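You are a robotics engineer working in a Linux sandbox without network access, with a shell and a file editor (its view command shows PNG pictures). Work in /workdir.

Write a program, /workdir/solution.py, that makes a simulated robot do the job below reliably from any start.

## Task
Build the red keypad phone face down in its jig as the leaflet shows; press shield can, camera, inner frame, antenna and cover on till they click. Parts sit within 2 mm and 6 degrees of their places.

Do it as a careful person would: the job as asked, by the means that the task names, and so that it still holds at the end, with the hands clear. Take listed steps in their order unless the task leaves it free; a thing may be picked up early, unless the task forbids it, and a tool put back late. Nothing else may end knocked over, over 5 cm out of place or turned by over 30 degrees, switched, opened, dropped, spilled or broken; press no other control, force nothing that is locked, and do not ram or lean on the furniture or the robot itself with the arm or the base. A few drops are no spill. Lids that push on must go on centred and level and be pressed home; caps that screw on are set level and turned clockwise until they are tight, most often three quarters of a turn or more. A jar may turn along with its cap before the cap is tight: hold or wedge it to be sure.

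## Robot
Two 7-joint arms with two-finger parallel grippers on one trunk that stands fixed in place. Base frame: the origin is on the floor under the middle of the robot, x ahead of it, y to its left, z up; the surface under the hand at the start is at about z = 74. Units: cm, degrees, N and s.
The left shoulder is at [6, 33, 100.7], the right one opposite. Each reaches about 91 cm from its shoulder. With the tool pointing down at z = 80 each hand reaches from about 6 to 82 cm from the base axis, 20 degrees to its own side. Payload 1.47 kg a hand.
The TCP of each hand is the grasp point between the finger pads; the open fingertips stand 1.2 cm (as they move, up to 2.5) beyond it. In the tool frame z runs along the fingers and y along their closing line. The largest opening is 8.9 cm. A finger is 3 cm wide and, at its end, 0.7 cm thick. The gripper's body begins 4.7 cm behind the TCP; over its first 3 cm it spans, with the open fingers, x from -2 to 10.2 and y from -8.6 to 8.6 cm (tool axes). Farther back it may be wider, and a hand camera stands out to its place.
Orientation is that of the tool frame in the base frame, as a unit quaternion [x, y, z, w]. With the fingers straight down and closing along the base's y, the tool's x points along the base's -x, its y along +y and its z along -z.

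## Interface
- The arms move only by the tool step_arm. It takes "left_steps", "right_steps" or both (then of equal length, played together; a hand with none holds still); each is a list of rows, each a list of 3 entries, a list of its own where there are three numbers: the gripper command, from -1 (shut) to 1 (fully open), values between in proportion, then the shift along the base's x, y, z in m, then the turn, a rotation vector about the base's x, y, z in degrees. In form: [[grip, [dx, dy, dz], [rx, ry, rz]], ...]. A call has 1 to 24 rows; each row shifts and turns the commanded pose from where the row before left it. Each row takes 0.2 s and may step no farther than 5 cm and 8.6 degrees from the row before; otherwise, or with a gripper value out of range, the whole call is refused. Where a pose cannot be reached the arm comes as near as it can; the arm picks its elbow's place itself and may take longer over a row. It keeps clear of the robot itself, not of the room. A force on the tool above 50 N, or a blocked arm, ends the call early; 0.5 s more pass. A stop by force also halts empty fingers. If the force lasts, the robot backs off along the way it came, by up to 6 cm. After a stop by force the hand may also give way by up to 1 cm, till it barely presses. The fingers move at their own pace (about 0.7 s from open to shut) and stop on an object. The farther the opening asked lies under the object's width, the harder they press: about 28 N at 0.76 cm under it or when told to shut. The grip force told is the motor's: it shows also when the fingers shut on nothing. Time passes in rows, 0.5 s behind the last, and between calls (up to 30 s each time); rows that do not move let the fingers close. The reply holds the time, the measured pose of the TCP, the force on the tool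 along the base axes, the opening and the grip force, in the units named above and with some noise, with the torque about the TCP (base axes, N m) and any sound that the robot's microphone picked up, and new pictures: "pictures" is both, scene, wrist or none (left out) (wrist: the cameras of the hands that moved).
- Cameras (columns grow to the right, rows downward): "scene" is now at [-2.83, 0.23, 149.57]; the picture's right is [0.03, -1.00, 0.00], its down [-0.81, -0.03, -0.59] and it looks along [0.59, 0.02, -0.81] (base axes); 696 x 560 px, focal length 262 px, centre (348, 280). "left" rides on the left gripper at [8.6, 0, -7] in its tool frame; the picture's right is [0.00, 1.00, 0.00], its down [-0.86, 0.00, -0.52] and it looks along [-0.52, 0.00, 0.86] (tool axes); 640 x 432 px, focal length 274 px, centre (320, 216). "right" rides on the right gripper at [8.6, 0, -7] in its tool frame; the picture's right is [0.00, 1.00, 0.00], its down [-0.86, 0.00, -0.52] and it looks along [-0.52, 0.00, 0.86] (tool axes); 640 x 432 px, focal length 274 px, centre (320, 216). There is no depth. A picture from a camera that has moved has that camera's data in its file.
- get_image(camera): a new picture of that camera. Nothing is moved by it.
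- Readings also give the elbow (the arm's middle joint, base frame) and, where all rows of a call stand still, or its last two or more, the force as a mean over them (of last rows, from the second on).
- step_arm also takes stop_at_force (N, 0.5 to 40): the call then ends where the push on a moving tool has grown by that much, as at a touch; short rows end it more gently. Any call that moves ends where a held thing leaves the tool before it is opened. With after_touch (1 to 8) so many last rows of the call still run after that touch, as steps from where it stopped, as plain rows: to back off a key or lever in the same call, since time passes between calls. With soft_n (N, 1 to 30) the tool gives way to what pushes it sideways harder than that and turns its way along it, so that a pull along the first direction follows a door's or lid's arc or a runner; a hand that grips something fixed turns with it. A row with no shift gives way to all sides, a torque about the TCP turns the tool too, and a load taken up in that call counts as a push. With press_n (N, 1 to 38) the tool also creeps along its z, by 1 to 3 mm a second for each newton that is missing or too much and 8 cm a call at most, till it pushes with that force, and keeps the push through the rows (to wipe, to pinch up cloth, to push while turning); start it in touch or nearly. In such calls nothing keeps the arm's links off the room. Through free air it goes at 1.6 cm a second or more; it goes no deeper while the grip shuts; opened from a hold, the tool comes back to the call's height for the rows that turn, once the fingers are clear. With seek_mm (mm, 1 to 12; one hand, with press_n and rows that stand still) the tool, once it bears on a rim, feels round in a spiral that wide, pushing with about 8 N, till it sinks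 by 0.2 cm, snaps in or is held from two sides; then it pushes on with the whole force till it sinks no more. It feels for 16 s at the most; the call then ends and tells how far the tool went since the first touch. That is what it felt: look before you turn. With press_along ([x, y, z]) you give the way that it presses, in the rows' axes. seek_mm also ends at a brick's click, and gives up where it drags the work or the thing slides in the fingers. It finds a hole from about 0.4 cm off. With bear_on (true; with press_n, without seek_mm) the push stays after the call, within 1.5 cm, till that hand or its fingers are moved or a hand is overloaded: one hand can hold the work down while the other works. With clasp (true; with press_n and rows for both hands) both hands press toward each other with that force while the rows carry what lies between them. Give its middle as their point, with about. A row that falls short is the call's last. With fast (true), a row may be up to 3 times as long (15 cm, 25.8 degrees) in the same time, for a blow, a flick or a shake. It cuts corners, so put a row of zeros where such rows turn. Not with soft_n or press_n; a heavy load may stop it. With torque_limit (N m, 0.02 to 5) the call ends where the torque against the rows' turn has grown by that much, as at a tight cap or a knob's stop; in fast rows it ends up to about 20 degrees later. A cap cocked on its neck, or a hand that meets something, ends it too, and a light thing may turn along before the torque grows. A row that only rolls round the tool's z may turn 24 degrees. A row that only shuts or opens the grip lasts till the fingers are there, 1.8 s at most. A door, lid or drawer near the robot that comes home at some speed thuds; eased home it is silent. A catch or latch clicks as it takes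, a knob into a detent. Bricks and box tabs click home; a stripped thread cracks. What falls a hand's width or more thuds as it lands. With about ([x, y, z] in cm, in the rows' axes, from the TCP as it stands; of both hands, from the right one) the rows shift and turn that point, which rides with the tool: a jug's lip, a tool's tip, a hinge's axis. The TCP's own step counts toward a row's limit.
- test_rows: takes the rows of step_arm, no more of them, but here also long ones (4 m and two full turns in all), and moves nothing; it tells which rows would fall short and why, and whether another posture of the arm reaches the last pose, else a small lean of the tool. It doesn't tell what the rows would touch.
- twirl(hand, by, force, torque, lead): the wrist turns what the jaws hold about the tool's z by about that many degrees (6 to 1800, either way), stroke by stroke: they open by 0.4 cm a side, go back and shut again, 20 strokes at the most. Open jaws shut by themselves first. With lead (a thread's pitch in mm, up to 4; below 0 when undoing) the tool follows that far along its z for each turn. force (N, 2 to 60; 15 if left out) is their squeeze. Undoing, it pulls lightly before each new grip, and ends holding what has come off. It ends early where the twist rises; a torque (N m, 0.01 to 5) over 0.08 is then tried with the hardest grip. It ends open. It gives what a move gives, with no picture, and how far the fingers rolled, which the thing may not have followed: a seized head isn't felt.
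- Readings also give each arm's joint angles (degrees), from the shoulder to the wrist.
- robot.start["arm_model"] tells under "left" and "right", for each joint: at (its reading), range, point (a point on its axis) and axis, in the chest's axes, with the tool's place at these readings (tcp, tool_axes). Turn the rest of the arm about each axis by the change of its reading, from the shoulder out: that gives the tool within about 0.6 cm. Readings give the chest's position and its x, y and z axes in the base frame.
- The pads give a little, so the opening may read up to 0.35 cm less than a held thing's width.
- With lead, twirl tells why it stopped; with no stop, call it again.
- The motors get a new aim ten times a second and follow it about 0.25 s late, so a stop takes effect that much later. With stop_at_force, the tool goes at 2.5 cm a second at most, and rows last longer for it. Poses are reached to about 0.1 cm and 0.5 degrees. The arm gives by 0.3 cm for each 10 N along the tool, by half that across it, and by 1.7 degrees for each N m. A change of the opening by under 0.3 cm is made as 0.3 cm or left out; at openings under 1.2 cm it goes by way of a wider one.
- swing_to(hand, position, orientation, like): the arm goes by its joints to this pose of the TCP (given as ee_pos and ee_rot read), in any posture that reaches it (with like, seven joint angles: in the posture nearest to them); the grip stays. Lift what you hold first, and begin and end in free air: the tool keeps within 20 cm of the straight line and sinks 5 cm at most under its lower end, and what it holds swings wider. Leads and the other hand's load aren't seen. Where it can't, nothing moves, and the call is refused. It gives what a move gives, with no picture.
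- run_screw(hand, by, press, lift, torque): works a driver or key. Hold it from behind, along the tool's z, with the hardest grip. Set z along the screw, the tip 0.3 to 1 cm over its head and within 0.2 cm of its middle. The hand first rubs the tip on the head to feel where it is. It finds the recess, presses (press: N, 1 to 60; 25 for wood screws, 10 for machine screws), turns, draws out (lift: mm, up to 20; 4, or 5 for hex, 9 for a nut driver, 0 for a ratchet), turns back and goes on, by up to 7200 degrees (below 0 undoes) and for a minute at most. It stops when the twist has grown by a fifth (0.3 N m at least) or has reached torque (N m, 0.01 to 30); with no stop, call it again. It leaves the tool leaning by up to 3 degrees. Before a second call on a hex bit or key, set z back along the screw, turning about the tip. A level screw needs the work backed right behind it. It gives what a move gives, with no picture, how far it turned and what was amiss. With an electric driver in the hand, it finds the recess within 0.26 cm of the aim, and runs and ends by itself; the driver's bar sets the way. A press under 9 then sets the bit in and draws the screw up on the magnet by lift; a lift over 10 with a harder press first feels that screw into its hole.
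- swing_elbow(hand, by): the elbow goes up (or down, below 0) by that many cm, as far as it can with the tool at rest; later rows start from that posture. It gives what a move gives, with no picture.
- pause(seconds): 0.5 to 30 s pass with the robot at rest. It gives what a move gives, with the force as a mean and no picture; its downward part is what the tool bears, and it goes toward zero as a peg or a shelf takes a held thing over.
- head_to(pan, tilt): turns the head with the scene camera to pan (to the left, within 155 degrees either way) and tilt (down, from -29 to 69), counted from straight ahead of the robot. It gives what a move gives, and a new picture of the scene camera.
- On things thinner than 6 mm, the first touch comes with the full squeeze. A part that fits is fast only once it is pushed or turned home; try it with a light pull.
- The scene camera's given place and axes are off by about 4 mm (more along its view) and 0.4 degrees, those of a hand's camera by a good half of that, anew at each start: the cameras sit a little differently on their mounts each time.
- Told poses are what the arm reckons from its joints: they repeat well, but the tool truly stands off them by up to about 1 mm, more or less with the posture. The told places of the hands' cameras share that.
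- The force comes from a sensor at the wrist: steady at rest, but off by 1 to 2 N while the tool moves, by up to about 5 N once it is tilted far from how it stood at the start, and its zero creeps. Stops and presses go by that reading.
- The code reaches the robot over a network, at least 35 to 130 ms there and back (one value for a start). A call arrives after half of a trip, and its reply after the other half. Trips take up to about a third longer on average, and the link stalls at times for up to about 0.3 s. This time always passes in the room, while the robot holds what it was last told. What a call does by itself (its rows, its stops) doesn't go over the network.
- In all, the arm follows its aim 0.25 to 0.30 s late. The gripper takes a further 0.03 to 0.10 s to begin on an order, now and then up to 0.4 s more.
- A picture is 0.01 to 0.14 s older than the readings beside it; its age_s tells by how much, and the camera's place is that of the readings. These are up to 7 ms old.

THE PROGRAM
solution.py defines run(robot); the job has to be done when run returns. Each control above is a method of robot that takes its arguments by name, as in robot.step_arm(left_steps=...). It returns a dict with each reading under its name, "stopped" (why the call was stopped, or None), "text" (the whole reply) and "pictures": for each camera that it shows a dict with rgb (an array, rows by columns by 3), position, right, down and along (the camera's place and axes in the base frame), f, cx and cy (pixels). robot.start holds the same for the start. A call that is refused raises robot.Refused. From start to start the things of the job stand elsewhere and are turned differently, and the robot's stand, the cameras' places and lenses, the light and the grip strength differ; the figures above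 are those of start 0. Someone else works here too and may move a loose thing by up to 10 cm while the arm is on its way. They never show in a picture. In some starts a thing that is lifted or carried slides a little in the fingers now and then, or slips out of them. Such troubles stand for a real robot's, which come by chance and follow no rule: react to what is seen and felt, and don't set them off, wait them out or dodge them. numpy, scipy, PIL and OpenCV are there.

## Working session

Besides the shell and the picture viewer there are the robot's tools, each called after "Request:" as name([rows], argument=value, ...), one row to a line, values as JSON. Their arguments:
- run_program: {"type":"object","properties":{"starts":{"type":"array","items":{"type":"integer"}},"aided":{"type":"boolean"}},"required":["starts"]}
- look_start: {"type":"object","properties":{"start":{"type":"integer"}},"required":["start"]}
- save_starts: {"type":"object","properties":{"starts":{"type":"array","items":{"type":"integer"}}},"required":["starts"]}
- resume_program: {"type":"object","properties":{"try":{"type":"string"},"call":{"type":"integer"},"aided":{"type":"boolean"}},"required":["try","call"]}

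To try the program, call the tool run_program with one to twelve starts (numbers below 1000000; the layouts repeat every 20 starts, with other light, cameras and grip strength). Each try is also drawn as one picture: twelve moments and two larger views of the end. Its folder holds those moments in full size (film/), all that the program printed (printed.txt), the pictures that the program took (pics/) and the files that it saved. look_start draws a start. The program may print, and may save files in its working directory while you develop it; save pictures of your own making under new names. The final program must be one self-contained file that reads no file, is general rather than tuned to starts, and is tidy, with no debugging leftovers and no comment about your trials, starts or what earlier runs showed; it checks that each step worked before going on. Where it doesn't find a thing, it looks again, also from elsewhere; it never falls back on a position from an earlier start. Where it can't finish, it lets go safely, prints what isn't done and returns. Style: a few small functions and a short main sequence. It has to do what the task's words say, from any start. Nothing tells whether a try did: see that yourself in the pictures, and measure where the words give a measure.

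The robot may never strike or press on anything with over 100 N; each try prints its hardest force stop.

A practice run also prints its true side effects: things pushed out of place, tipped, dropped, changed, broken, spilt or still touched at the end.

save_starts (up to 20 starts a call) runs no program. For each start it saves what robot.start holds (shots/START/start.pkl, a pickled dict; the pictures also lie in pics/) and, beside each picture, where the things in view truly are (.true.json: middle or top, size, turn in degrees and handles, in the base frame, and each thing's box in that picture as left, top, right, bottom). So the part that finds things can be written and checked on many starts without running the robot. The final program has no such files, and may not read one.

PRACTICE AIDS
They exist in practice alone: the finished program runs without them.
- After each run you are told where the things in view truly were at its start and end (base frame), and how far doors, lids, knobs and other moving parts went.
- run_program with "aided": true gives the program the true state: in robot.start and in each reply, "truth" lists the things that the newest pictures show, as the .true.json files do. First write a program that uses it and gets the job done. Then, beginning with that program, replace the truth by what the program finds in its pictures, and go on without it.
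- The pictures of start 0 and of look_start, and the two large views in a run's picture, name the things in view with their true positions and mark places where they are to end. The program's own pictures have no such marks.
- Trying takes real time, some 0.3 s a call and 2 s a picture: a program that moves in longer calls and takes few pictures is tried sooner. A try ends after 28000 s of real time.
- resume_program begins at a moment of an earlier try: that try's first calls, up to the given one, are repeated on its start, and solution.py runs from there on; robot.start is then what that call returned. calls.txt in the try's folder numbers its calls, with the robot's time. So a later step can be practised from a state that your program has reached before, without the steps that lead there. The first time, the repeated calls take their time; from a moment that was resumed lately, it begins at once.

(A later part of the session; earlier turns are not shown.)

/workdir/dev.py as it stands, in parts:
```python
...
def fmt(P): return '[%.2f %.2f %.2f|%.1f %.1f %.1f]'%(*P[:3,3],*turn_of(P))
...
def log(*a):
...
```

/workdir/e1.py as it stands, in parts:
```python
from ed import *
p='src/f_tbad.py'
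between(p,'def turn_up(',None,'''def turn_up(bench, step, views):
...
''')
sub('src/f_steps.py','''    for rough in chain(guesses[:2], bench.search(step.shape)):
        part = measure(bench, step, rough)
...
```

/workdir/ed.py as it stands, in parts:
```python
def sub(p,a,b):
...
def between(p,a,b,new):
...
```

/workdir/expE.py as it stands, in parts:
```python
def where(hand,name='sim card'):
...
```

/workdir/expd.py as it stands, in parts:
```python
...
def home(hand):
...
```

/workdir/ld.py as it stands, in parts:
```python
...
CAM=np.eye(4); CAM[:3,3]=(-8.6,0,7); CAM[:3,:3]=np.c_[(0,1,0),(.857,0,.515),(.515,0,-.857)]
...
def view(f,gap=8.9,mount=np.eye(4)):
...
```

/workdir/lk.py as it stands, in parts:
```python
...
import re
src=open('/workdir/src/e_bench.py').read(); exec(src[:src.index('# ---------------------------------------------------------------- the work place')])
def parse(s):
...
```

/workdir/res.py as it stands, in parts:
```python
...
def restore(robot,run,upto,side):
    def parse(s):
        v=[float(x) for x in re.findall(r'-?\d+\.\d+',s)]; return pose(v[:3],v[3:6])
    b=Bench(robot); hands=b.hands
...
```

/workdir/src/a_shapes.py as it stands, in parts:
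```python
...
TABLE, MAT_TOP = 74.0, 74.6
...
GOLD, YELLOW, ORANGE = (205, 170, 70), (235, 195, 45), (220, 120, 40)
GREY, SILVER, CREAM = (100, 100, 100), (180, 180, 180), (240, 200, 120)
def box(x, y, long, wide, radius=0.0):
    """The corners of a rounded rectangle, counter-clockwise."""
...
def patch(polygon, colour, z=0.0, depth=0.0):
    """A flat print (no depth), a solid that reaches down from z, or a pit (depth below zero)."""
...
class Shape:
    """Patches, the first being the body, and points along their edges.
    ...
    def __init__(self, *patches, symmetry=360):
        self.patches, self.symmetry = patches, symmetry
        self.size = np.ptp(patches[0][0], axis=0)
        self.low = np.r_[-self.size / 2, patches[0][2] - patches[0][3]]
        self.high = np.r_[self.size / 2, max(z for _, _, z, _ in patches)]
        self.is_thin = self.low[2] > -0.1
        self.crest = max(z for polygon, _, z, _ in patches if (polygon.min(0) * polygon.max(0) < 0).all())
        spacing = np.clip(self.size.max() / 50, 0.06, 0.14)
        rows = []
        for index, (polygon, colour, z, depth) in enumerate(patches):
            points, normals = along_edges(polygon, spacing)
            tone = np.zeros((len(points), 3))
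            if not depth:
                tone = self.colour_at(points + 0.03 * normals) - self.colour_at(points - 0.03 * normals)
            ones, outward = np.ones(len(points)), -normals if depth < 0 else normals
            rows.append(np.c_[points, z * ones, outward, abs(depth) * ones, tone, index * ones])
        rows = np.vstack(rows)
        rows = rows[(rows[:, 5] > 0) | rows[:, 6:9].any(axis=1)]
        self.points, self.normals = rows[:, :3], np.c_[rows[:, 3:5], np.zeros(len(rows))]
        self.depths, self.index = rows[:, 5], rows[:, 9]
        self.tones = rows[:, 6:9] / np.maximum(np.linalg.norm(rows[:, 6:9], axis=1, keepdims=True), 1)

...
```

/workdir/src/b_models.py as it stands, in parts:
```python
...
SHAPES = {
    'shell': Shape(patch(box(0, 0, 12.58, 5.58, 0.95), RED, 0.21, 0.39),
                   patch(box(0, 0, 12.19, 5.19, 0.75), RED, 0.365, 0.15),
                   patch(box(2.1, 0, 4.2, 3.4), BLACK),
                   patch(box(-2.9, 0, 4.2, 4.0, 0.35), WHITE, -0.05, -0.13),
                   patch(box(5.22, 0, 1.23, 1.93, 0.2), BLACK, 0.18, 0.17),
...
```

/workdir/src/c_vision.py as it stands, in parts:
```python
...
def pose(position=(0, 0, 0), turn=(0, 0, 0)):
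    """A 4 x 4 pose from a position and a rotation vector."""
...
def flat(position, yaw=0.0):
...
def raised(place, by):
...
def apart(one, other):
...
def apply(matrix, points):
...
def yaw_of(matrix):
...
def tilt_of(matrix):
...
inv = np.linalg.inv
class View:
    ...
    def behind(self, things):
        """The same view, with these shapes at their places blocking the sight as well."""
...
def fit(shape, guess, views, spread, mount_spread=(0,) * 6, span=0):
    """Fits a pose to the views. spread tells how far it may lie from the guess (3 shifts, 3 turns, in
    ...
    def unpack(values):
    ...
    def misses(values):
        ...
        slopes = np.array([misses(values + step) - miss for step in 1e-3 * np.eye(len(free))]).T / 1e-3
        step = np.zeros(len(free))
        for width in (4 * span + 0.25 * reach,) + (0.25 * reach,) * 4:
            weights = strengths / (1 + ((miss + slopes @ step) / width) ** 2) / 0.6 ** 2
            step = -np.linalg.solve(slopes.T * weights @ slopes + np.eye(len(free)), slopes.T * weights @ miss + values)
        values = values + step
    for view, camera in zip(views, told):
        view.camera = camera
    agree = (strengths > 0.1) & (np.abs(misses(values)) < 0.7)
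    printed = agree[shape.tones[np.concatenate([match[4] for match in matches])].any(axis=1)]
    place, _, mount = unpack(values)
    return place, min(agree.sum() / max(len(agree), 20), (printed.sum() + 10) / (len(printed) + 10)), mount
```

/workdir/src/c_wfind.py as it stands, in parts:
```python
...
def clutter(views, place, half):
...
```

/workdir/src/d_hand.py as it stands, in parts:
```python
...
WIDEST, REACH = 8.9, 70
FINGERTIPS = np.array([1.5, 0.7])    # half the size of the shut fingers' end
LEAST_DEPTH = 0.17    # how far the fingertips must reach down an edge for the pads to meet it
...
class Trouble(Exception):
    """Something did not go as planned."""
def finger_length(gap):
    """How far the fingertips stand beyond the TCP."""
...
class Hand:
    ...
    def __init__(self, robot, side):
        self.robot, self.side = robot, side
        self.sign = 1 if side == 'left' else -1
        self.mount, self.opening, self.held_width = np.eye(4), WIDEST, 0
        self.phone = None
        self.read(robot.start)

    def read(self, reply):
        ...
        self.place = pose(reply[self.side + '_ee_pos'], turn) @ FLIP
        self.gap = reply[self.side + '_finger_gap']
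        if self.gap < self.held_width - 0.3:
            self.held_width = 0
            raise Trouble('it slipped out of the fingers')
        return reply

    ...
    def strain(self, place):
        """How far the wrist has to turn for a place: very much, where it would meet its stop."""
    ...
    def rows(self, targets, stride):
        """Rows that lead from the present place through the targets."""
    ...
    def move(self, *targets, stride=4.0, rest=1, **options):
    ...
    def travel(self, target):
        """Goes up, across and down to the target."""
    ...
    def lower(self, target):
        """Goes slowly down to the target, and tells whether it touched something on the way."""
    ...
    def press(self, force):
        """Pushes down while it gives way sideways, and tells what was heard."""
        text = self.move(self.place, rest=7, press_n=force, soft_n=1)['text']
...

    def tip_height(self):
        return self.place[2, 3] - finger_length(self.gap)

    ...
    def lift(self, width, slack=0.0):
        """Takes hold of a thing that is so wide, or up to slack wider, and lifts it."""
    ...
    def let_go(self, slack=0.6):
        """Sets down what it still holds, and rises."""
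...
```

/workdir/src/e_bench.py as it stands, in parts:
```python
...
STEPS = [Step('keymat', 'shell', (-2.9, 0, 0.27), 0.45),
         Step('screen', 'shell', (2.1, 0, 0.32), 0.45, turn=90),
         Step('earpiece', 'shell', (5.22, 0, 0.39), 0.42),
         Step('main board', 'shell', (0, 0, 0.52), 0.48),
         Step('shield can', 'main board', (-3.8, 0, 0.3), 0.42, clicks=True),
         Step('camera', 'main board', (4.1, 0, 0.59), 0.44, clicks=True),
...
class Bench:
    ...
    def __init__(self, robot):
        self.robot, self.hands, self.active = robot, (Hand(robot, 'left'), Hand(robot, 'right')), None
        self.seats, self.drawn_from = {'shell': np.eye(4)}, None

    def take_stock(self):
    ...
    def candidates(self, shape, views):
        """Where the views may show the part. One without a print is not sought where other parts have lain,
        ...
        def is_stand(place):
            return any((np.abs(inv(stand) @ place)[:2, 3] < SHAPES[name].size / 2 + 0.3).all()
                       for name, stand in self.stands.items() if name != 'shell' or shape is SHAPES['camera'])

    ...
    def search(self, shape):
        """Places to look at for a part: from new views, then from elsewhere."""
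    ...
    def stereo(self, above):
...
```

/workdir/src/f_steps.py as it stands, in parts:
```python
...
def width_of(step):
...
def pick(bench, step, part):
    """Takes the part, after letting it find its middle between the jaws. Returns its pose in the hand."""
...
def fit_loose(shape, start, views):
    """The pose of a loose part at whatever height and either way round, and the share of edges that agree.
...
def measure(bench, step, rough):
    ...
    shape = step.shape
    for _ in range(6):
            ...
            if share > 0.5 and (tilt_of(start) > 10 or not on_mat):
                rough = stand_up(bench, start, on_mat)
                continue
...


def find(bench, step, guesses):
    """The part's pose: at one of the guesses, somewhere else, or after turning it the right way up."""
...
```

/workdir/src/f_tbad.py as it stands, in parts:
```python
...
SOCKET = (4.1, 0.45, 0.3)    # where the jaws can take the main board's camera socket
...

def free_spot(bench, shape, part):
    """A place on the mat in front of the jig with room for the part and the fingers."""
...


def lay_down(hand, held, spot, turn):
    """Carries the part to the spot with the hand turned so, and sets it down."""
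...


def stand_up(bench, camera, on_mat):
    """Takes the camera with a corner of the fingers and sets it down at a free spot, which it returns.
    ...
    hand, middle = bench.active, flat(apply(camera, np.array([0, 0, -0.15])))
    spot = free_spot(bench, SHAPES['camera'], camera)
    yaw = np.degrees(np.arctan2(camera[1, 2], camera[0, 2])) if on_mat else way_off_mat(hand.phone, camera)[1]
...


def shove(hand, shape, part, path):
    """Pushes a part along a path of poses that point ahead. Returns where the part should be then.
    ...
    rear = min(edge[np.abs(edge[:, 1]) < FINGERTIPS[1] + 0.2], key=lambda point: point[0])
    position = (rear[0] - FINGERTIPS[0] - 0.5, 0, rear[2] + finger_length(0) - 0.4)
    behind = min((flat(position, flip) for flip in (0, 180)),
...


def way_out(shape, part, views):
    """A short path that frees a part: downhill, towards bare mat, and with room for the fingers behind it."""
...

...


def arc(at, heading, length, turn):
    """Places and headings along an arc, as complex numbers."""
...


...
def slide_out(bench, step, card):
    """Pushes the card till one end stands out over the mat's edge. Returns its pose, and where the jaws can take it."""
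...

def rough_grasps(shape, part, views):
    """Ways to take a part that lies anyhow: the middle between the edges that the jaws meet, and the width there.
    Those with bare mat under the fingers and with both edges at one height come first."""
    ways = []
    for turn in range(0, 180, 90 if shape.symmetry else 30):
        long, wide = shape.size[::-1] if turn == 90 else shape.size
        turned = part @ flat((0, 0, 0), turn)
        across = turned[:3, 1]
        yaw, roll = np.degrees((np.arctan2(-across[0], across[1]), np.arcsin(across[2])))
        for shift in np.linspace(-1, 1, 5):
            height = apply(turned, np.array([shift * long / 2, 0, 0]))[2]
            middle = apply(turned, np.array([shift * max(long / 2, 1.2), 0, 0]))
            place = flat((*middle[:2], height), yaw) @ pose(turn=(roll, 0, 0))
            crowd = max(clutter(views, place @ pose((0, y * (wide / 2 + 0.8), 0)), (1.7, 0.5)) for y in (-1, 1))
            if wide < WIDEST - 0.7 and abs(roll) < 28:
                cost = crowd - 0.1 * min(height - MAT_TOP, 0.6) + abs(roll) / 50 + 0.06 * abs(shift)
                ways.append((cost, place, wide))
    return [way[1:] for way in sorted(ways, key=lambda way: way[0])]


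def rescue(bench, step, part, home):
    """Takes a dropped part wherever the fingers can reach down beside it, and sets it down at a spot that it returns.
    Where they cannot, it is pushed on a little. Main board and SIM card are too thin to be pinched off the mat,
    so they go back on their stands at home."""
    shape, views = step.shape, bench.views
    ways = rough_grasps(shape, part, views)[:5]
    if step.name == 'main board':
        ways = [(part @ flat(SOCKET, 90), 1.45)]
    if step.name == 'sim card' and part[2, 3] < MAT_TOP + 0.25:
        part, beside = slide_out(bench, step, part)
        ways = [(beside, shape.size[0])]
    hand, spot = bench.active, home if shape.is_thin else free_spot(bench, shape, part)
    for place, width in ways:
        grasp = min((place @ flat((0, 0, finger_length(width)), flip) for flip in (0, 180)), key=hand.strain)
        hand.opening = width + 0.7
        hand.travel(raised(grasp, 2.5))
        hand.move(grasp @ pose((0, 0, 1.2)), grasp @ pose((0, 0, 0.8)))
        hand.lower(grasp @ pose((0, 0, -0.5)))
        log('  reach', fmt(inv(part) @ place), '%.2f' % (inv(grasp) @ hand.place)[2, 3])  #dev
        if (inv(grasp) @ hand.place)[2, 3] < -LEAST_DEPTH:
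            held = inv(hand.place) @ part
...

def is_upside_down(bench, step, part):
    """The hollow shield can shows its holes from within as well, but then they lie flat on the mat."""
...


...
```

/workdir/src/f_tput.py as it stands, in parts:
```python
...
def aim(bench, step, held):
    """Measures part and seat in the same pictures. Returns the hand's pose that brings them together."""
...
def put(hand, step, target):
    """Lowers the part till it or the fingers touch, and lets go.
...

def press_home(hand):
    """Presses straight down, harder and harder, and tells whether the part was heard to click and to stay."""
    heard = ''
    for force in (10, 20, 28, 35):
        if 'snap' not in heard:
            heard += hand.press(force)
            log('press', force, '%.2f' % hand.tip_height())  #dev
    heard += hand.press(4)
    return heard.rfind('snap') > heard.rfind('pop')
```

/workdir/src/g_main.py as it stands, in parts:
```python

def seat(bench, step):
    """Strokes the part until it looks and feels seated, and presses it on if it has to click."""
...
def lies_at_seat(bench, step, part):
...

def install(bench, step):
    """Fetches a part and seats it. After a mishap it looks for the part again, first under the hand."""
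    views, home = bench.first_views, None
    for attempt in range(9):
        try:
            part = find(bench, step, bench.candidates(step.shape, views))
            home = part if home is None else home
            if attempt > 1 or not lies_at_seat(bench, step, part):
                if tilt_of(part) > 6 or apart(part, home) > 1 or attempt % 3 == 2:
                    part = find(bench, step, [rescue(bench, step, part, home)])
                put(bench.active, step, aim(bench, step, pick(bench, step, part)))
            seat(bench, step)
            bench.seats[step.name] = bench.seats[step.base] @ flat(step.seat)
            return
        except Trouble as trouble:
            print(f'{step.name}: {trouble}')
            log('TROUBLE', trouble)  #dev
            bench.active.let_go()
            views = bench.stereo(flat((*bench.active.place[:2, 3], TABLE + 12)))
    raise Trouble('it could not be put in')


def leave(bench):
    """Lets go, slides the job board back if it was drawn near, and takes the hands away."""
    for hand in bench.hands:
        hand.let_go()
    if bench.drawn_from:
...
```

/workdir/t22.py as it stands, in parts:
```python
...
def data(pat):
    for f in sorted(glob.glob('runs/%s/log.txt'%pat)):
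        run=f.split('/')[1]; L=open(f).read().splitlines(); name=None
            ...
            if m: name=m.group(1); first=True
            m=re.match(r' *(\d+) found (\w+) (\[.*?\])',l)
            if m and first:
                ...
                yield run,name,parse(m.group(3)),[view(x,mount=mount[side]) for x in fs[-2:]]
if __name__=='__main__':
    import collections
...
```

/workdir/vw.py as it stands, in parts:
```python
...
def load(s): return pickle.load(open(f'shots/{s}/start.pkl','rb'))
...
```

```bash
cd /workdir && cat > t23.py <<'E'
import sys,re
from dd import *
import ld
def parse(s):
    v=[float(x) for x in re.findall(r'-?\d+\.\d+',s)]; return pose(v[:3],v[3:6])
def pics(run):
    out=[]
    for f in sorted(glob.glob(f'/workdir/runs/{run}/pics/*.json'),key=lambda x:int(x.split('/')[-1].split('_')[0])):
        if 'scene' in f or '/000_' in f: continue
        j=json.load(open(f)); T=pose(j['position']); T[:3,:3]=np.c_[j['right'],j['down'],j['along']]
        out.append((f,f.split('_')[-1][:-5],T@inv(CAM)))
    return out
def data(pats,name):
    step=[s for s in STEPS if s.name==name][0]; seats={'shell':np.eye(4)}
    for s in STEPS: seats[s.name]=seats[s.base]@flat(s.seat)
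    for pat in pats:
      for f in sorted(glob.glob('runs/%s/log.txt'%pat)):
        run=f.split('/')[1]; T=open(f).read(); L=T.splitlines()
        if '===== '+name not in T: continue
        cal={s:[l for l in L if ' cal '+s in l][-1].split('[') for s in('left','right')}
        m=re.search(r'found (\w+) (\[.*?\])',T[T.index('===== '+name):]); P=parse(m.group(2)); side=m.group(1); mount=parse(cal[side][2]); seat=parse(cal[side][1])@seats[name]
        ps=pics(run); got={}
        for i,(f,s,H) in enumerate(ps):
            if s!=side or not i: continue
            for tag,Q,z in (('found',P,3+finger_length(width_of(step))-step.depth),('look',seat,5),('held',seat,2.6+finger_length(width_of(step))-step.depth)):
                if tag not in got and apart(H,Q)<.6 and abs(H[2,3]-Q[2,3]-z)<(.5 if tag=='found' else .16) and (tag=='found' or 'found' in got):
                    got[tag]=(Q if tag!='held' else H@pose((0,0,step.depth-finger_length(width_of(step)))),[view(x[0],gap=8.9 if tag!='held' else width_of(step),mount=mount) for x in ps[i-1:i+1]])
        yield run,step,got
if __name__=='__main__':
    body=patch(box(0, 0, 0.8, 2.58, 0.05), ORANGE, -0.02, 0.41)
    M={'3':SHAPES['antenna'],'1':Shape(body,patch(box(0,0,.48,2.2),CREAM),symmetry=180),'0':Shape(body,symmetry=180)}
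    for run,step,got in data(['060*','048*'],'antenna'):
        s=run[-7:]
        for tag in ('found','held','look'):
            if tag not in got: s+=' |'+' '*44; continue
            Q,vs=got[tag]; s+=' |'
            for k,S in M.items():
                if tag=='found': p,sh=fit_loose(S,Q,vs)
                elif tag=='held': p,sh,_=fit(S,Q,vs[-1:],(.15,.15,.015,.7,.7,1),span=6)
                else: p,sh,_=fit(S,raised(Q,.03),vs,(.3,.3,.12,2,4,4),span=8)
                o=inv(Q)@p; s+=' %.2f(%+d%+d%+d)'%(sh,*np.round(100*o[:3,3]))
        print(s,flush=True)
E
OPENBLAS_NUM_THREADS=1 timeout 550 python t23.py
```

```text
start11 | 0.64(+1+0+1) 0.75(+1+0+0) 0.92(+2+1+0) | 0.40(-3-3+0) 0.43(-3-3+0) 1.00(-3+0+0) | 0.28(-3+4+29) 0.18(+6+3+28) 0.83(+29+4+27)
start12 | 0.76(+0+1+1) 0.76(-1+1+1) 0.85(+3+3-5) | 0.30(+1+0+1) 0.48(+1+0+1) 1.00(+1+0+1) | 0.60(-1+5+24) 0.61(-2+5+23) 0.54(+19+5+20)
start13 | 0.99(+0+0+1) 0.99(+1+0+0) 0.98(+2+1-2) | 0.84(+6-3+0) 0.65(+6-3+0) 1.00(+6+0+0) | 0.97(+10+6+19) 0.96(+10+6+19) 0.94(+9+6+18)
start14 | 0.99(+0+0+0) 0.99(+0+0+0) 0.98(+0+0+0) | 0.95(-13+0-1) 0.87(-13+0-1) 1.00(-13-1-1) | 0.91(+14+2+14) 0.84(+14+2+14) 0.92(+38+3+20)
start17 | 0.82(+0+2+0) 0.61(+0+1+0) 0.97(+0+2+0) | 0.73(-8-1+0) 0.60(-8-1+0) 1.00(-7+0+0) | 0.72(+16+8+14) 0.44(+13+9+11) 0.58(+35+8+10)
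_start4 | 1.00(+0+0-1) 1.00(+0+0-1) 1.00(+1+1-2) | 0.82(+1+0+1) 0.59(+0+0+1) 1.00(+1+0+1) | 0.98(+3-1+13) 0.94(+3-1+12) 0.91(+3+0+12)
_start6 | 0.99(+1+0+1) 0.90(+1+0-1) 0.97(+1+0-2) | 0.79(-19-3+1) 0.63(-19-3+1) 1.00(-19+0+1) | 0.93(+8+2+19) 0.84(+7+2+19) 0.84(+10+4+16)
_start7 | 0.99(-1-1+0) 0.99(-1-1-1) 0.98(+0+0-3) | 1.00(-11-3+0) 1.00(-11-3+0) 1.00(-11+0+0) | 0.96(+11-3+12) 0.96(+11-2+9) 0.62(+6+0+27)
_start9 | 0.99(+0-1+0) 0.98(+0-1+0) 0.96(+1+0-2) | 0.97(-11+1+0) 0.90(-11+1+0) 1.00(-11+0+0) | 0.98(+9-5+18) 0.96(+10-5+17) 0.90(+11-6+16)
start37 | 0.89(+1+0+1) 0.89(+1+0+0) 0.95(+2+1-2) | 0.34(-6-2+1) 0.43(-6-2+0) 1.00(-5+0+1) | 0.79(+10-3+13) 0.74(+10-2+13) 0.83(+12-3+11)
start80 | 1.00(+1+1+1) 0.99(+1+1+0) 1.00(+1+1+0) | 0.93(-2-1+0) 0.83(-2-1+0) 1.00(-1+0+0) | 0.83(+4+0+20) 0.54(+3+1+19) 0.88(+5+0+18)
start81 | 0.89(-1+0+0) 0.94(-1+0-1) 0.93(+0+1-2) | 0.53(-13-2+1) 0.54(-13-2+1) 0.90(-11+0+1) | 0.85(+0+1+18) 0.81(+0+1+17) 0.72(-4+2+41)
start82 | 1.00(+1-1+1) 1.00(+1-1+0) 1.00(+0+0+0) | 0.90(+7+0+1) 0.83(+7+0+1) 0.88(+7+1+1) | 0.98(+4+1+11) 0.96(+4+1+11) 0.94(+2+2+12)
start83 | 0.94(+0+1+0) 0.96(+1+2-2) 0.92(+2+2-2) | 0.68(-5-1+1) 0.72(-6-1+1) 1.00(-5+0+1) | 0.87(+2-1+19) 0.80(+3-1+17) 0.64(-9+0+46)
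start84 | 0.99(+0+0+0) 0.98(+0+0-1) 0.96(+0+0-1) | 0.98(-6+1+0) 0.97(-6+1+0) 1.00(-6+0+0) | 0.96(+1-3+17) 0.93(+1-3+17) 0.87(-1-2+19)
start85 | 1.00(-1-1+0) 1.00(-1-1-1) 1.00(-1-1-1) | 1.00(-12-1+0) 0.92(-12-1+0) 1.00(-13+0+0) | 0.96(+11+2+14) 0.94(+11+2+14) 0.76(+9+2+17)
start86 | 0.99(-1+1+1) 0.97(+1+1-1) 0.96(+1+2-1) | 0.98(-11-2+0) 0.98(-12-2+0) 1.00(-11+0+0) | 0.96(+8+3+16) 0.93(+8+3+15) 0.89(+10+3+14)
start87 | 1.00(+1+0+1) 0.99(+1+0+2) 0.99(+1+1+1) | 0.89(-1-3+1) 0.72(-1-3+1) 1.00(-1+0+1) | 0.95(+10-5+15) 0.94(+10-5+13) 0.88(+11-6+13)
start88 | 0.99(+0+1+0) 0.99(+0+1-1) 0.99(+1+1-2) | 0.69(-6+0+0) 0.56(-6-1+0) 1.00(-5+0+0) | 0.91(+5+5+18) 0.86(+5+5+16) 0.79(+19+7-3)
start90 | 0.99(+1+0+1) 0.97(+2+0+0) 0.96(+2+0+0) | 0.85(-14-1+0) 0.74(-14-1+0) 1.00(-14+0+0) | 0.86(+8+3+22) 0.56(+7+3+20) 0.96(+6+3+22)
```

```bash
cd /workdir && p(){ awk -v a=$2 -v b=$3 '$1>=a && $1<=b' runs/060_start$1/log.txt | sed -E 's/ +/ /g; s/-0\.00|0\.00/0/g; s/\b0\./\./g' | cut -c1-135; echo; }; p 17 260 406 | grep -v 'found.* \.[0-4][0-9] T'; p 17 874 935; p 13 359 495 | grep -v lies; p 12 425 450; p 12 694 830; p 13 905 1030
```

```text
 260 DROP 4/11 hand [ 9.77 -4.9 ]
 260 TROUBLE dropped
 282 found right [61.56 -6.80 75.75|-3.0 10.5 -2.5] t10 .54 T[66.9, -15.9, 75.0] y2 t90 [74.6, 75.5]
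 306 found right [61.57 -6.77 75.71|-2.6 7.7 -1.9] t8 .50 T[66.9, -15.9, 75.0] y2 t90 [74.6, 75.5]
 322 found right [60.86 -6.76 75.95|13.4 11.4 89.7] t15 .68 T[66.9, -15.9, 75.0] y2 t90 [74.6, 75.5]
 329 reach [0 0 0|-12.4 12.4 89.4] -.25
 333 gap .71 1.59
 333 TROUBLE the fingers missed it
 343 found right [61.56 -6.74 75.77|-2.8 8.3 -1.9] t8 .53 T[66.9, -15.9, 75.0] y2 t90 [74.6, 75.5]
 359 found right [61.55 -6.72 75.72|-2.3 9.5 -2.0] t9 .50 T[66.9, -15.9, 75.0] y2 t90 [74.6, 75.5]
 395 found right [60.89 -6.70 75.89|12.8 11.4 89.1] t15 .69 T[66.9, -15.9, 75.0] y2 t90 [74.6, 75.5]
 402 reach [0 0 0|-12.1 12.1 89.4] -.18
 406 gap .71 1.59
 406 TROUBLE the fingers missed it

 874 DROP 8/12 hand [.83 .02]
 874 TROUBLE dropped
 884 found right [65.80 -11.57 74.96|16.6 -3.2 -.6] t16 .86 T[65.7, -11.5, 75.0] y0 t15 [74.6, 75.4]
 887 reach [0 -1.25 0|-13.0 13.0 89.3] .04
 890 reach [0 -.63 0|-13.0 13.0 89.3] -.10
 893 reach [0 0 0|-13.0 13.0 89.3] .28
 896 reach [0 .62 0|-13.0 13.0 89.3] .34
 899 reach [0 1.25 0|-13.0 13.0 89.3] .64
 901 SHOVE [5.40 -4.96 -.38|-.0 -.0 -135.6] [2.50 0 0|.0 .0 .0] True .56
 902 shoved [-2.92 -.05 .56|-.2 .2 -.2]
 903 TROUBLE the fingers could not reach it
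 913 found right [65.80 -11.56 74.94|16.5 -3.1 -.4] t16 .91 T[65.7, -11.5, 75.0] y0 t15 [74.6, 75.4]
 916 reach [0 -1.25 0|-12.9 12.9 89.3] .08
 919 reach [0 -.63 0|-12.9 12.9 89.3] -.11
 922 reach [0 0 0|-12.9 12.9 89.3] .32
 925 reach [0 .62 0|-12.9 12.9 89.3] .38
 928 reach [0 1.25 0|-12.9 12.9 89.3] .65
 930 SHOVE [5.40 -4.95 -.40|-.0 -.0 -135.4] [2.50 0 0|.0 .0 -.0] True .58
 931 shoved [-2.90 -.04 .57|.3 .0 .2]
 932 TROUBLE the fingers could not reach it

 359 DROP 9/12 hand [ 4.07 -.06]
 359 TROUBLE dropped
 369 block [59.78 -3.93 75.13|-60.3 104.5 37.0] tilt 117 1.00 T[59.2, -4.2, 75.2] y72 t90 [74.6, 75.8]
 375 camera reach [.02 -.03 .05|-.3 .3 -.1]
 382 gap 2.37 .85
 382 TROUBLE the fingers missed it
 392 block [59.78 -3.95 75.13|-60.3 104.5 37.0] tilt 117 1.00 T[59.2, -4.2, 75.2] y72 t90 [74.6, 75.8]
 399 camera reach [.01 .02 .38|.3 .1 -.3]
 406 gap 2.37 .85
 406 TROUBLE the fingers missed it
 416 block [59.80 -3.90 75.13|-60.3 104.5 37.0] tilt 117 1.00 T[59.2, -4.2, 75.2] y72 t90 [74.6, 75.8]
 421 STOPPED stopped in row 19 (right hand): the force on the tool passed its limit at 50 N (the readings are from after the stop); the
 421 SHORT [0 -.06 .71|-.1 -.5 .1]
 426 camera reach [.02 .01 1.29|.3 -.0 -.3]
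 433 gap 2.4 .85
 433 TROUBLE the fingers missed it
 443 block [59.99 -4.22 75.13|20.4 115.6 -12.5] tilt 117 1.00 T[59.2, -4.2, 75.2] y72 t90 [74.6, 75.8]
 448 SHORT [.05 .32 .74|.6 .3 .5]
 451 TROUBLE the hand could not get there
 461 block [59.82 -3.95 75.13|-60.3 104.5 37.0] tilt 117 1.00 T[59.2, -4.2, 75.2] y72 t90 [74.6, 75.8]
 468 camera reach [-.05 -.02 1.29|-.2 -.3 .3]
 475 gap 2.4 .85
 475 TROUBLE the fingers missed it
 485 block [59.93 -3.98 75.13|-60.3 104.5 37.0] tilt 117 1.00 T[59.2, -4.2, 75.2] y72 t90 [74.6, 75.8]
 490 SHORT [-.05 .03 .79|-.4 .1 .0]
 493 TROUBLE the hand could not get there

 427 FEEL .01
 428 press 10 76.75
 429 press 20 76.68
 430 press 28 76.67
 431 press 35 76.67
 432 after 0
 433 STROKE 0 [.37 .13] 0
 438 base [.04 -.06 0|.0 .0 -.2] .76
 438 LOOK [-.02 0 .06|-.8 9.2 -1.0] .59 T[48.2, -6.0, 76.4] y-180 t0 [75.9, 76.8]
 441 FEEL -.01
 442 press 10 76.73
 443 press 20 76.68
 444 press 28 76.66
 445 STOPPED stopped in row 2 (right hand): the force on the tool passed its limit at 50 N (the readings are from after the stop); the 
 445 press 35 76.77
 446 after .01
 447 OK camera
 447 ===== sim card 1130

 694 DROP 5/12 hand [ 4.45 -5.05]
 694 TROUBLE dropped
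 704 found right [44.94 -6.55 75.30|.0 .0 -.3] t0 .31 T[43.4, -7.0, 76.9] y1 t4 [76.4, 77.3]
 720 found right [43.30 -6.97 77.13|.1 3.5 .9] t3 .66 T[43.4, -7.0, 76.9] y1 t4 [76.4, 77.3]
 727 reach [0 -1.79 0|-.1 .1 90.0] -.42
 731 STOPPED stopped in row 2 (right hand): the held thing left the tool; the commanded pose is now the measured one
 731 gap 4.16 5.18
 731 TROUBLE the fingers missed it
 741 found right [43.22 -7.05 77.13|.2 3.5 -2.1] t3 .67 T[43.3, -7.1, 76.9] y-2 t4 [76.4, 77.3]
 748 reach [0 -1.79 0|-.1 .1 90.0] -.41
 751 STOPPED stopped in row 2 (right hand): the held thing left the tool; the commanded pose is now the measured one
 752 gap 4.36 5.18
 752 TROUBLE the fingers missed it
 762 found right [43.35 -6.99 77.13|.1 3.5 -2.3] t3 .61 T[43.4, -7.0, 76.9] y-2 t4 [76.4, 77.3]
 769 reach [0 -1.79 0|-.0 .0 90.0] -.39
 772 STOPPED stopped in row 2 (right hand): the held thing left the tool; the commanded pose is now the measured one
 773 gap 4.39 5.18
 773 TROUBLE the fingers missed it
 783 found right [43.06 -6.94 77.16|-2.3 2.3 -3.8] t3 .64 T[43.1, -7.0, 76.9] y-4 t4 [76.4, 77.3]
 790 reach [0 -1.79 0|1.9 -1.9 90.0] -.48
 794 gap 5.2 5.18
 795 TROUBLE it slipped out of the fingers
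 805 found right [43.00 -7.06 77.13|-2.3 2.0 -8.8] t3 .70 T[43.1, -7.1, 76.9] y-9 t4 [76.4, 77.3]
 812 reach [0 -1.79 0|1.9 -1.9 90.0] -.47
 816 gap 5.2 5.18
 817 lay at [-13.80 0 -.29|.0 .0 -.1]
 826 found right [30.16 -5.88 75.09|.0 .0 -.4] t0 .80 T[30.2, -5.9, 74.8] y0 t0 [74.6, 75.1]

 906 FEEL .18
 910 STROKE 3 [-.46 .19] .30
 915 base [.01 .03 0|.0 .0 -.4] .69
 915 LOOK [-.03 .17 .16|4.3 -.1 .4] .92 T[49.0, -.7, 76.8] y0 t5 [76.4, 77.2]
 918 FEEL .19
 919 STROKE 0 [ .03 -.59] .18
 924 base [0 -.07 0|.0 .0 .5] .71
 924 LOOK [0 .06 .15|4.2 -.2 -.2] .91 T[49.0, -.8, 76.8] y0 t5 [76.4, 77.2]
 927 FEEL .19
 931 STROKE 1 [-.02 -.48] .28
 936 base [-.01 -.03 0|.0 .0 -.0] .68
 936 LOOK [.05 .07 .13|4.2 -.3 -.2] .88 T[49.1, -.8, 76.8] y0 t5 [76.4, 77.2]
 939 FEEL .18
 943 STROKE 2 [ .47 -.13] .26
 948 base [.01 .06 0|.0 .0 -.1] .73
 948 LOOK [.07 .05 .16|4.5 -.1 -.1] .89 T[49.1, -.8, 76.8] y0 t5 [76.4, 77.2]
 951 FEEL .18
 955 STROKE 3 [-.47 .15] .29
 960 base [-.02 .01 0|.0 .0 .1] .69
 960 LOOK [-.01 .13 .15|4.4 -.1 -.1] .87 T[49.0, -.7, 76.8] y0 t5 [76.4, 77.2]
 963 FEEL .20
 967 STROKE 4 [. .56] .28
 972 base [.03 .01 0|.0 .0 -.2] .70
 972 LOOK [-.01 .25 .12|5.1 -.4 -.2] .54 T[49.0, -.2, 76.8] y0 t6 [76.4, 77.3]
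 975 FEEL .18
 979 STROKE 5 [-.02 -.7 ] .28
 980 TROUBLE it did not go into its seat
 990 found right [49.01 -.42 77.19|4.3 4.3 -.6] t6 .66 T[49.1, -.4, 76.8] y0 t5 [76.4, 77.2]
 997 reach [0 0 0|-.0 -4.4 .0] -.52
1001 gap 3.58 3.58
1002 lay at [-13.80 0 -.26|.0 .0 .2]
1011 found right [35.13 -.73 75.07|.0 .0 -.1] t0 .97 T[35.2, -.7, 74.8] y0 t0 [74.6, 75.1]
1025 gap 3.58 3.58
1030 held [-.03 -.03 -.01|.1 -.0 -.2] .88
1030 base [0 -.03 0|.0 .0 .3] .77
```

```bash
cd /workdir && python - <<'E'
import glob,re,collections
R=[]
for f in sorted(glob.glob('runs/0[3-6]*/log.txt')):
    L=open(f).read().splitlines(); name=None
    for i,l in enumerate(L):
        m=re.search(r'===== ([a-z ]+?) \d',l)
        if m: name=m.group(1)
        m=re.search(r' reach \[.*\] (\S+)$',l)
        if m and 'camera reach' not in l and float(m.group(1))<-.17:
            nxt=' '.join(L[i+1:i+4]); R.append((float(m.group(1)),name,'missed' not in nxt and 'slipped' not in nxt,f.split('/')[1]))
B=collections.defaultdict(list)
for d,n,ok,r in R: B[int(-d*20)/20].append((n[:4],ok,r))
for k in sorted(B): print(k,sum(o for _,o,_ in B[k]),'/',len(B[k]),'fail:',collections.Counter((n,r) for n,o,r in B[k] if not o).most_common(),'ok:',collections.Counter(n for n,o,r in B[k] if o).most_common())
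E
```

```text
Traceback (most recent call last):
  File "<stdin>", line 12, in <module>
TypeError: 'NoneType' object is not subscriptable
```

```bash
cd /workdir && python - <<'E'
import glob,re,collections
R=[]
for f in sorted(glob.glob('runs/0[3-6]*/log.txt')):
    L=open(f).read().splitlines(); name='?'
    for i,l in enumerate(L):
        m=re.search(r'===== ([a-z ]+?) \d',l)
        if m: name=m.group(1)
        m=re.search(r' reach \[.*\] (\S+)$',l)
        if m and 'camera reach' not in l and float(m.group(1))<-.17:
            nxt=' '.join(L[i+1:i+4]); R.append((float(m.group(1)),name,'missed' not in nxt and 'slipped' not in nxt,f.split('/')[1].replace('start','')))
B=collections.defaultdict(list)
for d,n,ok,r in R: B[int(-d*20)/20].append((n[:4],ok,r))
for k in sorted(B): print(k,sum(o for _,o,_ in B[k]),'/',len(B[k]),'fail:',[(*a,c) for a,c in collections.Counter((n,r) for n,o,r in B[k] if not o).most_common()],'ok:',dict(collections.Counter(n for n,o,r in B[k] if o)))
E
grep -n 'heard' runs/060_start12/log.txt | cut -c1-120; awk '$1>=400 && $1<=428' runs/060_start12/log.txt | cut -c1-120; python - <<'E'
import cv2,glob,numpy as np
fs=[sorted(glob.glob('runs/060_start%d/o%04d_found*'%x))[0] for x in ((5,479),(8,595),(17,884),(12,720))]
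cv2.imwrite('v/a.jpg',np.vstack([cv2.imread(f) for f in fs][:4])); print(fs)
E
```

```text
0.15 0 / 5 fail: [('earp', '060_17', 3), ('earp', '059_3', 1), ('loud', '060_11', 1)] ok: {}
0.2 1 / 10 fail: [('scre', '060_16', 4), ('inne', '060_5', 3), ('earp', '059_2', 2)] ok: {'sim ': 1}
0.25 12 / 23 fail: [('scre', '060_16', 3), ('earp', '060_17', 3), ('inne', '060_5', 3), ('earp', '059_3', 1), ('main', '060_16', 1)] ok: {'main': 3, 'shie': 3, 'earp': 4, 'inne': 1, 'loud': 1}
0.3 13 / 16 fail: [('shie', '036_4', 1), ('earp', '059_3', 1), ('inne', '060_8', 1)] ok: {'earp': 3, 'main': 2, 'shie': 6, 'keym': 1, 'ante': 1}
0.35 11 / 18 fail: [('inne', '060_8', 5), ('moto', '036_3', 1), ('batt', '060_12', 1)] ok: {'keym': 1, 'loud': 2, 'scre': 1, 'shie': 3, 'inne': 1, 'ante': 1, 'moto': 1, 'main': 1}
0.4 16 / 22 fail: [('ante', '059_3', 2), ('batt', '060_12', 2), ('inne', '060_8', 2)] ok: {'ante': 1, 'scre': 6, 'moto': 1, 'loud': 4, 'inne': 1, 'batt': 1, 'keym': 1, 'shie': 1}
0.45 26 / 28 fail: [('ante', '059_3', 1), ('batt', '060_12', 1)] ok: {'batt': 4, 'cove': 2, 'scre': 2, 'shie': 1, 'moto': 4, 'loud': 3, 'came': 2, 'inne': 3, 'earp': 1, 'keym': 3, 'sim ': 1}
0.5 17 / 17 fail: [] ok: {'came': 2, 'moto': 2, 'cove': 3, 'keym': 1, 'scre': 3, 'shie': 1, 'batt': 2, 'loud': 1, 'inne': 1, 'sim ': 1}
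0.55 4 / 4 fail: [] ok: {'keym': 1, 'ante': 1, 'loud': 1, '?': 1}
80: 372    heard ['heard: snap']
92: 416    heard ['heard: snap']
150: 594    heard ['heard: snap']
164: 633    heard ['heard: snap']
225: 916    heard ['heard: snap']
 407 down 0.29 [0.01 0.01]
 416    heard ['heard: snap']
 424   base [0.08 0.09 0.00|0.0 0.0 0.2] 0.72
 424 LOOK [-0.06 -0.01 0.08|-1.7 4.0 -0.6] 0.58 T[48.2, -5.9, 76.4] y-180 t0 [75.9, 76.8]
 427 FEEL 0.01
 428 press 10 76.75
['runs/060_start5/o0479_found_inner_frame.jpg', 'runs/060_start8/o0595_found_inner_frame.jpg', 'runs/060_start17/o0884_found_sim_card.jpg', 'runs/060_start12/o0720_found_battery.jpg']
```

View /workdir/v/a.jpg

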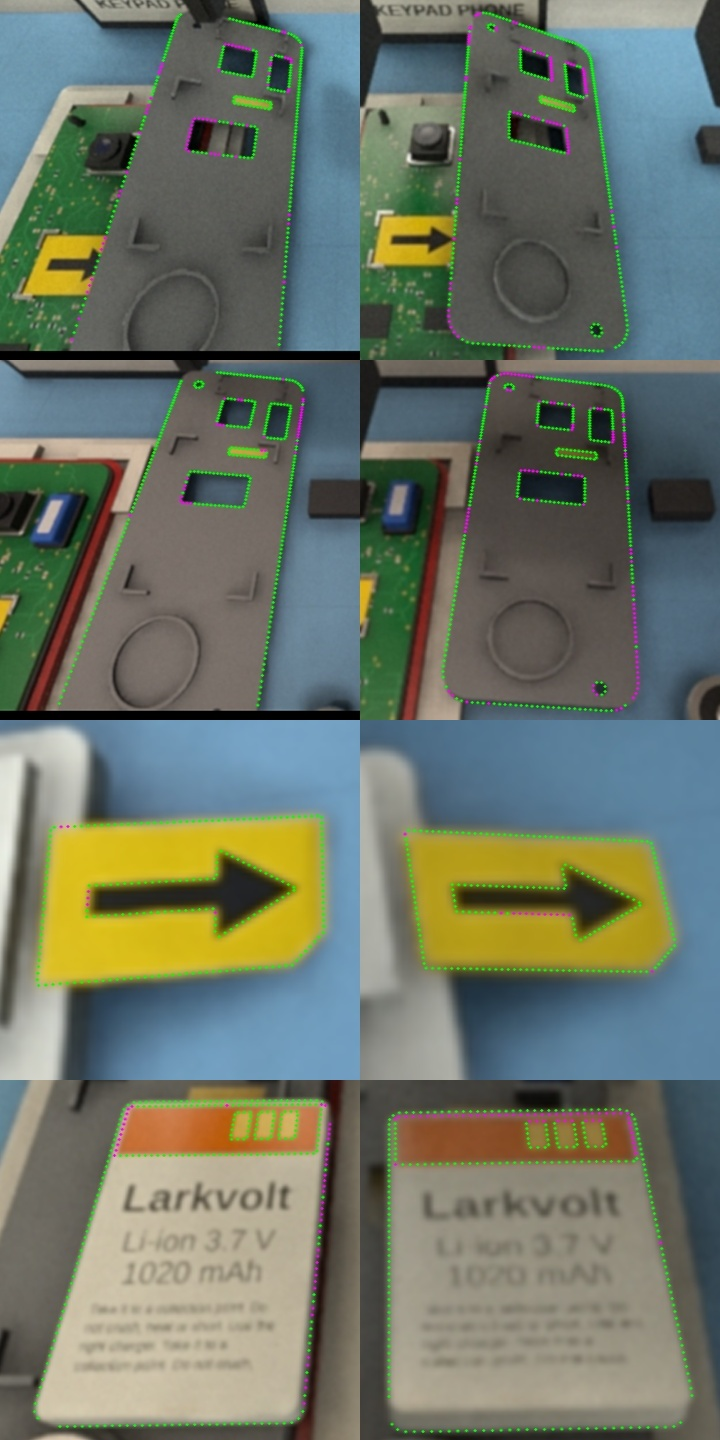

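```bash
cd /workdir && cp -r src src_old060 && python - <<'E'
from ed import *
# fine print counts for less
sub('src/a_shapes.py',"""        self.depths, self.index = rows[:, 5], rows[:, 9]
""","""        self.depths, self.index = rows[:, 5], rows[:, 9].astype(int)
        is_fine = np.array([np.ptp(polygon, axis=0).min() < 0.15 for polygon, *_ in patches])
        self.worth = np.where(is_fine[self.index], 0.2, 1)    # blur and glare wash fine lines out
""")
between('src/c_vision.py',"    agree = (strengths > 0.1)",None,"""    agree = (strengths > 0.1) & (np.abs(misses(values)) < 0.7)
    numbers = np.concatenate([match[4] for match in matches])
    worth, printed = shape.worth[numbers], shape.tones[numbers].any(axis=1)
    place, _, mount = unpack(values)
    return place, min(agree @ worth / max(worth.sum(), 20), (agree[printed].sum() + 10) / (worth @ printed + 10)), mount
""")
# sounds
sub('src/d_hand.py',"        self.phone = None\n","        self.phone, self.heard = None, ''\n")
sub('src/d_hand.py',"""        self.gap = reply[self.side + '_finger_gap']
""","""        self.gap = reply[self.side + '_finger_gap']
        self.heard += ' '.join(line for line in reply.get('text', '').splitlines() if line.startswith('heard'))
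""")
between('src/d_hand.py','        """Pushes down while it gives way sideways','    def tip_height','''        """Pushes down while it gives way sideways."""
        self.move(self.place, rest=7, press_n=force, soft_n=1)

''')
between('src/f_tput.py','def press_home(','def seat(','''def press_home(hand):
    """Presses straight down, harder and harder, and tells whether the part was heard to click and to stay."""
    def has_clicked():
        return hand.heard.rfind('snap') > hand.heard.rfind('pop')

    for force in (10, 20, 28, 35):
        if not has_clicked():
            hand.press(force)
            log('press', force, '%.2f' % hand.tip_height())  #dev
    hand.press(4)
    return has_clicked()


''')
# variety in rescues
sub('src/e_bench.py',"if name != 'shell' or shape is SHAPES['camera'])","if name != 'shell' or 'camera' not in self.seats)")
sub('src/e_bench.py',"        self.seats, self.drawn_from = {'shell': np.eye(4)}, None\n","        self.seats, self.drawn_from, self.bad_places = {'shell': np.eye(4)}, None, []\n")
between('src/f_tbad.py','def free_spot(','def lay_down(','''def times_at(place, places):
    return sum(apart(place, other) < 1.2 for other in places)


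def crowding(views, place, width):
    """How little bare mat there is under the fingers that take a thing of this width, from 0 to 1."""
    return max(clutter(views, place @ pose((0, y * (width / 2 + 0.8), 0)), (1.7, 0.5)) for y in (-1, 1))


def free_spot(bench, step, part):
    """A place on the mat in front of the jig with room for the part and the fingers."""
    def cost(spot):
        return round(10 * clutter(views, spot, shape.size / 2 + 0.1) + clutter(views, spot, shape.size / 2 + 1.8)
                     + 3 * crowding(views, spot @ flat((0, 0, 0), step.turn), width_of(step))
                     + times_at(spot, bench.bad_places), 2)

    phone, shape = bench.active.phone, step.shape
    views = [view.behind([(shape, part)]) for view in bench.stereo(flat(phone[:3, 3] + (-14, 0, 10)))]
    return min((flat((*(phone @ pose((x, y, 0)))[:2, 3], MAT_TOP - shape.low[2]))
                for x in (-13.8, -11, -17) for y in sorted(np.arange(-6, 6.1, 1.5), key=abs)), key=cost)


''')
sub('src/f_tbad.py','def stand_up(bench, camera, on_mat):','def stand_up(bench, step, camera, on_mat):')
sub('src/f_tbad.py',"free_spot(bench, SHAPES['camera'], camera)","free_spot(bench, step, camera)")
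sub('src/f_steps.py',"stand_up(bench, start, on_mat)","stand_up(bench, step, start, on_mat)")
between('src/f_tbad.py','def way_out(','def arc(','''def ways_out(shape, part, views):
    """Short paths that may free a part, the best first: downhill, towards bare mat, with room for the fingers."""
    def hindrance(way):
        long, wide = np.abs(apply(inv(way) @ part, shape.points)[:, :2]).max(axis=0)
        ahead = clutter(views, way @ pose((long + 1.5, 0, 0)), (1.5, wide))
        return ahead + clutter(views, way @ pose((-long - 2, 0, 0)), FINGERTIPS) - 6 * way[:3, 0] @ part[:3, 2]

    ways = [flat(part[:3, 3], yaw_of(part) + turn) for turn in range(0, 360, 45)]
    return [[way, way @ pose((2.5, 0, 0))] for way in sorted(ways, key=hindrance)]


''')
between('src/f_tbad.py','def rough_grasps(','def is_upside_down(','''def rough_grasps(shape, part, views):
    """Ways to take a part that lies anyhow: the middle between the edges that the jaws meet, and the width there.
    Those with bare mat under the fingers and with both edges at one height come first."""
    ways = []
    for turn in range(0, 180, 90 if shape.symmetry else 30):
        long, wide = shape.size[::-1] if turn == 90 else shape.size
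        turned = part @ flat((0, 0, 0), turn)
        across = turned[:3, 1]
        yaw, roll = np.degrees((np.arctan2(-across[0], across[1]), np.arcsin(across[2])))
        for shift in np.linspace(-1, 1, 5):
            along = shift * max(long / 2 - 0.5, 1.2)
            height = apply(turned, np.outer(np.clip((along - 1.1, along + 1.1), -long / 2, long / 2), (1, 0, 0)))[:, 2].max()
            place = flat((*apply(turned, np.array([along, 0, 0]))[:2], height), yaw) @ pose(turn=(roll, 0, 0))
            cost = crowding(views, place, wide) - 0.1 * min(height - MAT_TOP, 0.6) + abs(roll) / 50 + 0.06 * abs(shift)
            if wide < WIDEST - 0.7 and abs(roll) < 28:
                ways.append((cost, place, wide))
    return [way[1:] for way in sorted(ways, key=lambda way: way[0])]


def rescue(bench, step, part, home):
    """Takes a dropped part wherever the fingers can reach down beside it, and sets it down at a spot that it returns.
    Where they cannot, or have tried in vain, it is pushed on a little, each time in another way.
    Main board and SIM card are too thin to be pinched off the mat, so they go back on their stands at home."""
    shape, views, in_vain = step.shape, bench.views, times_at(part, bench.bad_places)
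    bench.bad_places.append(part)
    ways = rough_grasps(shape, part, views)[in_vain // 2:][:0 if in_vain % 2 else 5]
    if step.name == 'main board' and in_vain % 2 == 0:
        ways = [(part @ flat(SOCKET, 90), 1.45)]
    if step.name == 'sim card' and part[2, 3] < MAT_TOP + 0.25:
        part, beside = slide_out(bench, step, part)
        ways = [(beside, shape.size[0])]
    hand, spot = bench.active, home if shape.is_thin or not ways else free_spot(bench, step, part)
    for place, width in ways:
        grasp = min((place @ flat((0, 0, finger_length(width)), flip) for flip in (0, 180)), key=hand.strain)
        hand.opening = width + 0.7
        hand.travel(raised(grasp, 2.5))
        hand.move(grasp @ pose((0, 0, 1.2)), grasp @ pose((0, 0, 0.8)))
        hand.lower(grasp @ pose((0, 0, -0.55)))
        log('  reach', fmt(inv(part) @ place), '%.2f' % (inv(grasp) @ hand.place)[2, 3])  #dev
        if (inv(grasp) @ hand.place)[2, 3] < -LEAST_DEPTH - 0.05:
            held = inv(hand.place) @ part
            hand.lift(width)
            turns = [flat((0, 0, 0), yaw_of(spot) - yaw_of(held) + flip) for flip in (0, 180)]
            return lay_down(hand, held, spot, min(turns, key=lambda turn: hand.strain(pose(spot[:3, 3]) @ turn)))
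    shove(hand, shape, part, ways_out(shape, part, views)[in_vain // 2])
    raise Trouble('the fingers could not get hold of it')


''')
between('src/g_main.py','def install(','def leave(','''def install(bench, step):
    """Fetches a part and seats it. After a mishap it looks for the part again, first under the hand."""
    views, places, bench.bad_places = bench.first_views, [], []
    for hand in bench.hands:
        hand.heard = ''
    for _ in range(12):
        try:
            part = find(bench, step, bench.candidates(step.shape, views))
            again = times_at(part, places)
            places.append(part)
            if again % 2 or not lies_at_seat(bench, step, part):
                if tilt_of(part) > 6 or apart(part, places[0]) > 1 or again > 1:
                    part = find(bench, step, [rescue(bench, step, part, home=places[0])])
                put(bench.active, step, aim(bench, step, pick(bench, step, part)))
            seat(bench, step)
            bench.seats[step.name] = bench.seats[step.base] @ flat(step.seat)
            return
        except Trouble as trouble:
            print(f'{step.name}: {trouble}')
            log('TROUBLE', trouble)  #dev
            bench.active.let_go()
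            views = bench.stereo(flat((*bench.active.place[:2, 3], TABLE + 12)))
    raise Trouble('it could not be put in')


''')
E
cat > t24.py <<'E'
from t23 import *
for run,step,got in data(['060_start1[1-7]','048_start37','048_start81'],'antenna'):
    s=run[-7:]; S=step.shape
    for tag in ('found','held','look'):
        Q,vs=got[tag]
        if tag=='found': p,sh=fit_loose(S,Q,vs)
        elif tag=='held': p,sh,_=fit(S,Q,vs[-1:],(.15,.15,.015,.7,.7,1),span=6)
        else:
            pitch, roll = np.degrees(.22 / S.size); starts = [raised(Q, 0.03), raised(Q, .22)]+[Q @ pose((0, 0, .11 + S.low[2]), turn) @ pose((0, 0, -S.low[2])) for turn in ((roll, 0, 0), (-roll, 0, 0), (0, pitch, 0), (0, -pitch, 0))]
            p,sh,_=max((fit(S,st,vs,(.3,.3,.12,2,4,4),span=8) for st in starts),key=lambda r:r[1]-.004*tilt_of(r[0]))
        o=inv(Q)@p; s+=' | %.2f(%+d%+d%+d) y%d'%(sh,*np.round(100*o[:3,3]),yaw_of(o))
    print(s,flush=True)
E
OPENBLAS_NUM_THREADS=1 python t24.py; grep -h 'heard' runs/0[45]*/log.txt runs/060*/log.txt | sed 's/.*heard \[//' | sort | uniq -c | sort -rn | head
```

```text
start11 | 0.84(+1+0+1) y0 | 0.77(-3-3+0) y0 | 0.64(+26+4+33) y-2
start12 | 0.85(+0+1+1) y0 | 0.73(+1+0+1) y0 | 0.65(-1+5+24) y0
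start13 | 0.99(+0+0+1) y0 | 0.94(+6-3+0) y0 | 0.95(+10+6+20) y0
start14 | 0.99(+0+0+0) y0 | 0.98(-13+0-1) y1 | 0.83(+14+2+15) y-1
start17 | 0.93(+0+2+0) y0 | 0.90(-8-1+0) y0 | 0.70(+17+7+13) y1
start37 | 0.93(+1+0+1) y0 | 0.75(-6-2+1) y0 | 0.81(+11-3+13) y0
start81 | 0.92(-1+0+0) y0 | 0.82(-13-2+1) y-1 | 0.76(+0+1+19) y1
    104 'heard: snap']
Traceback (most recent call last):
  File "<stdin>", line 24, in <module>
  File "/workdir/ed.py", line 4, in between
    s=open(p).read(); i=s.index(a); j=s.index(b,i) if b else len(s); open(p,'w').write(s[:i]+new+s[j:])
                                      ~~~~~~~^^^^^
ValueError: substring not found
```

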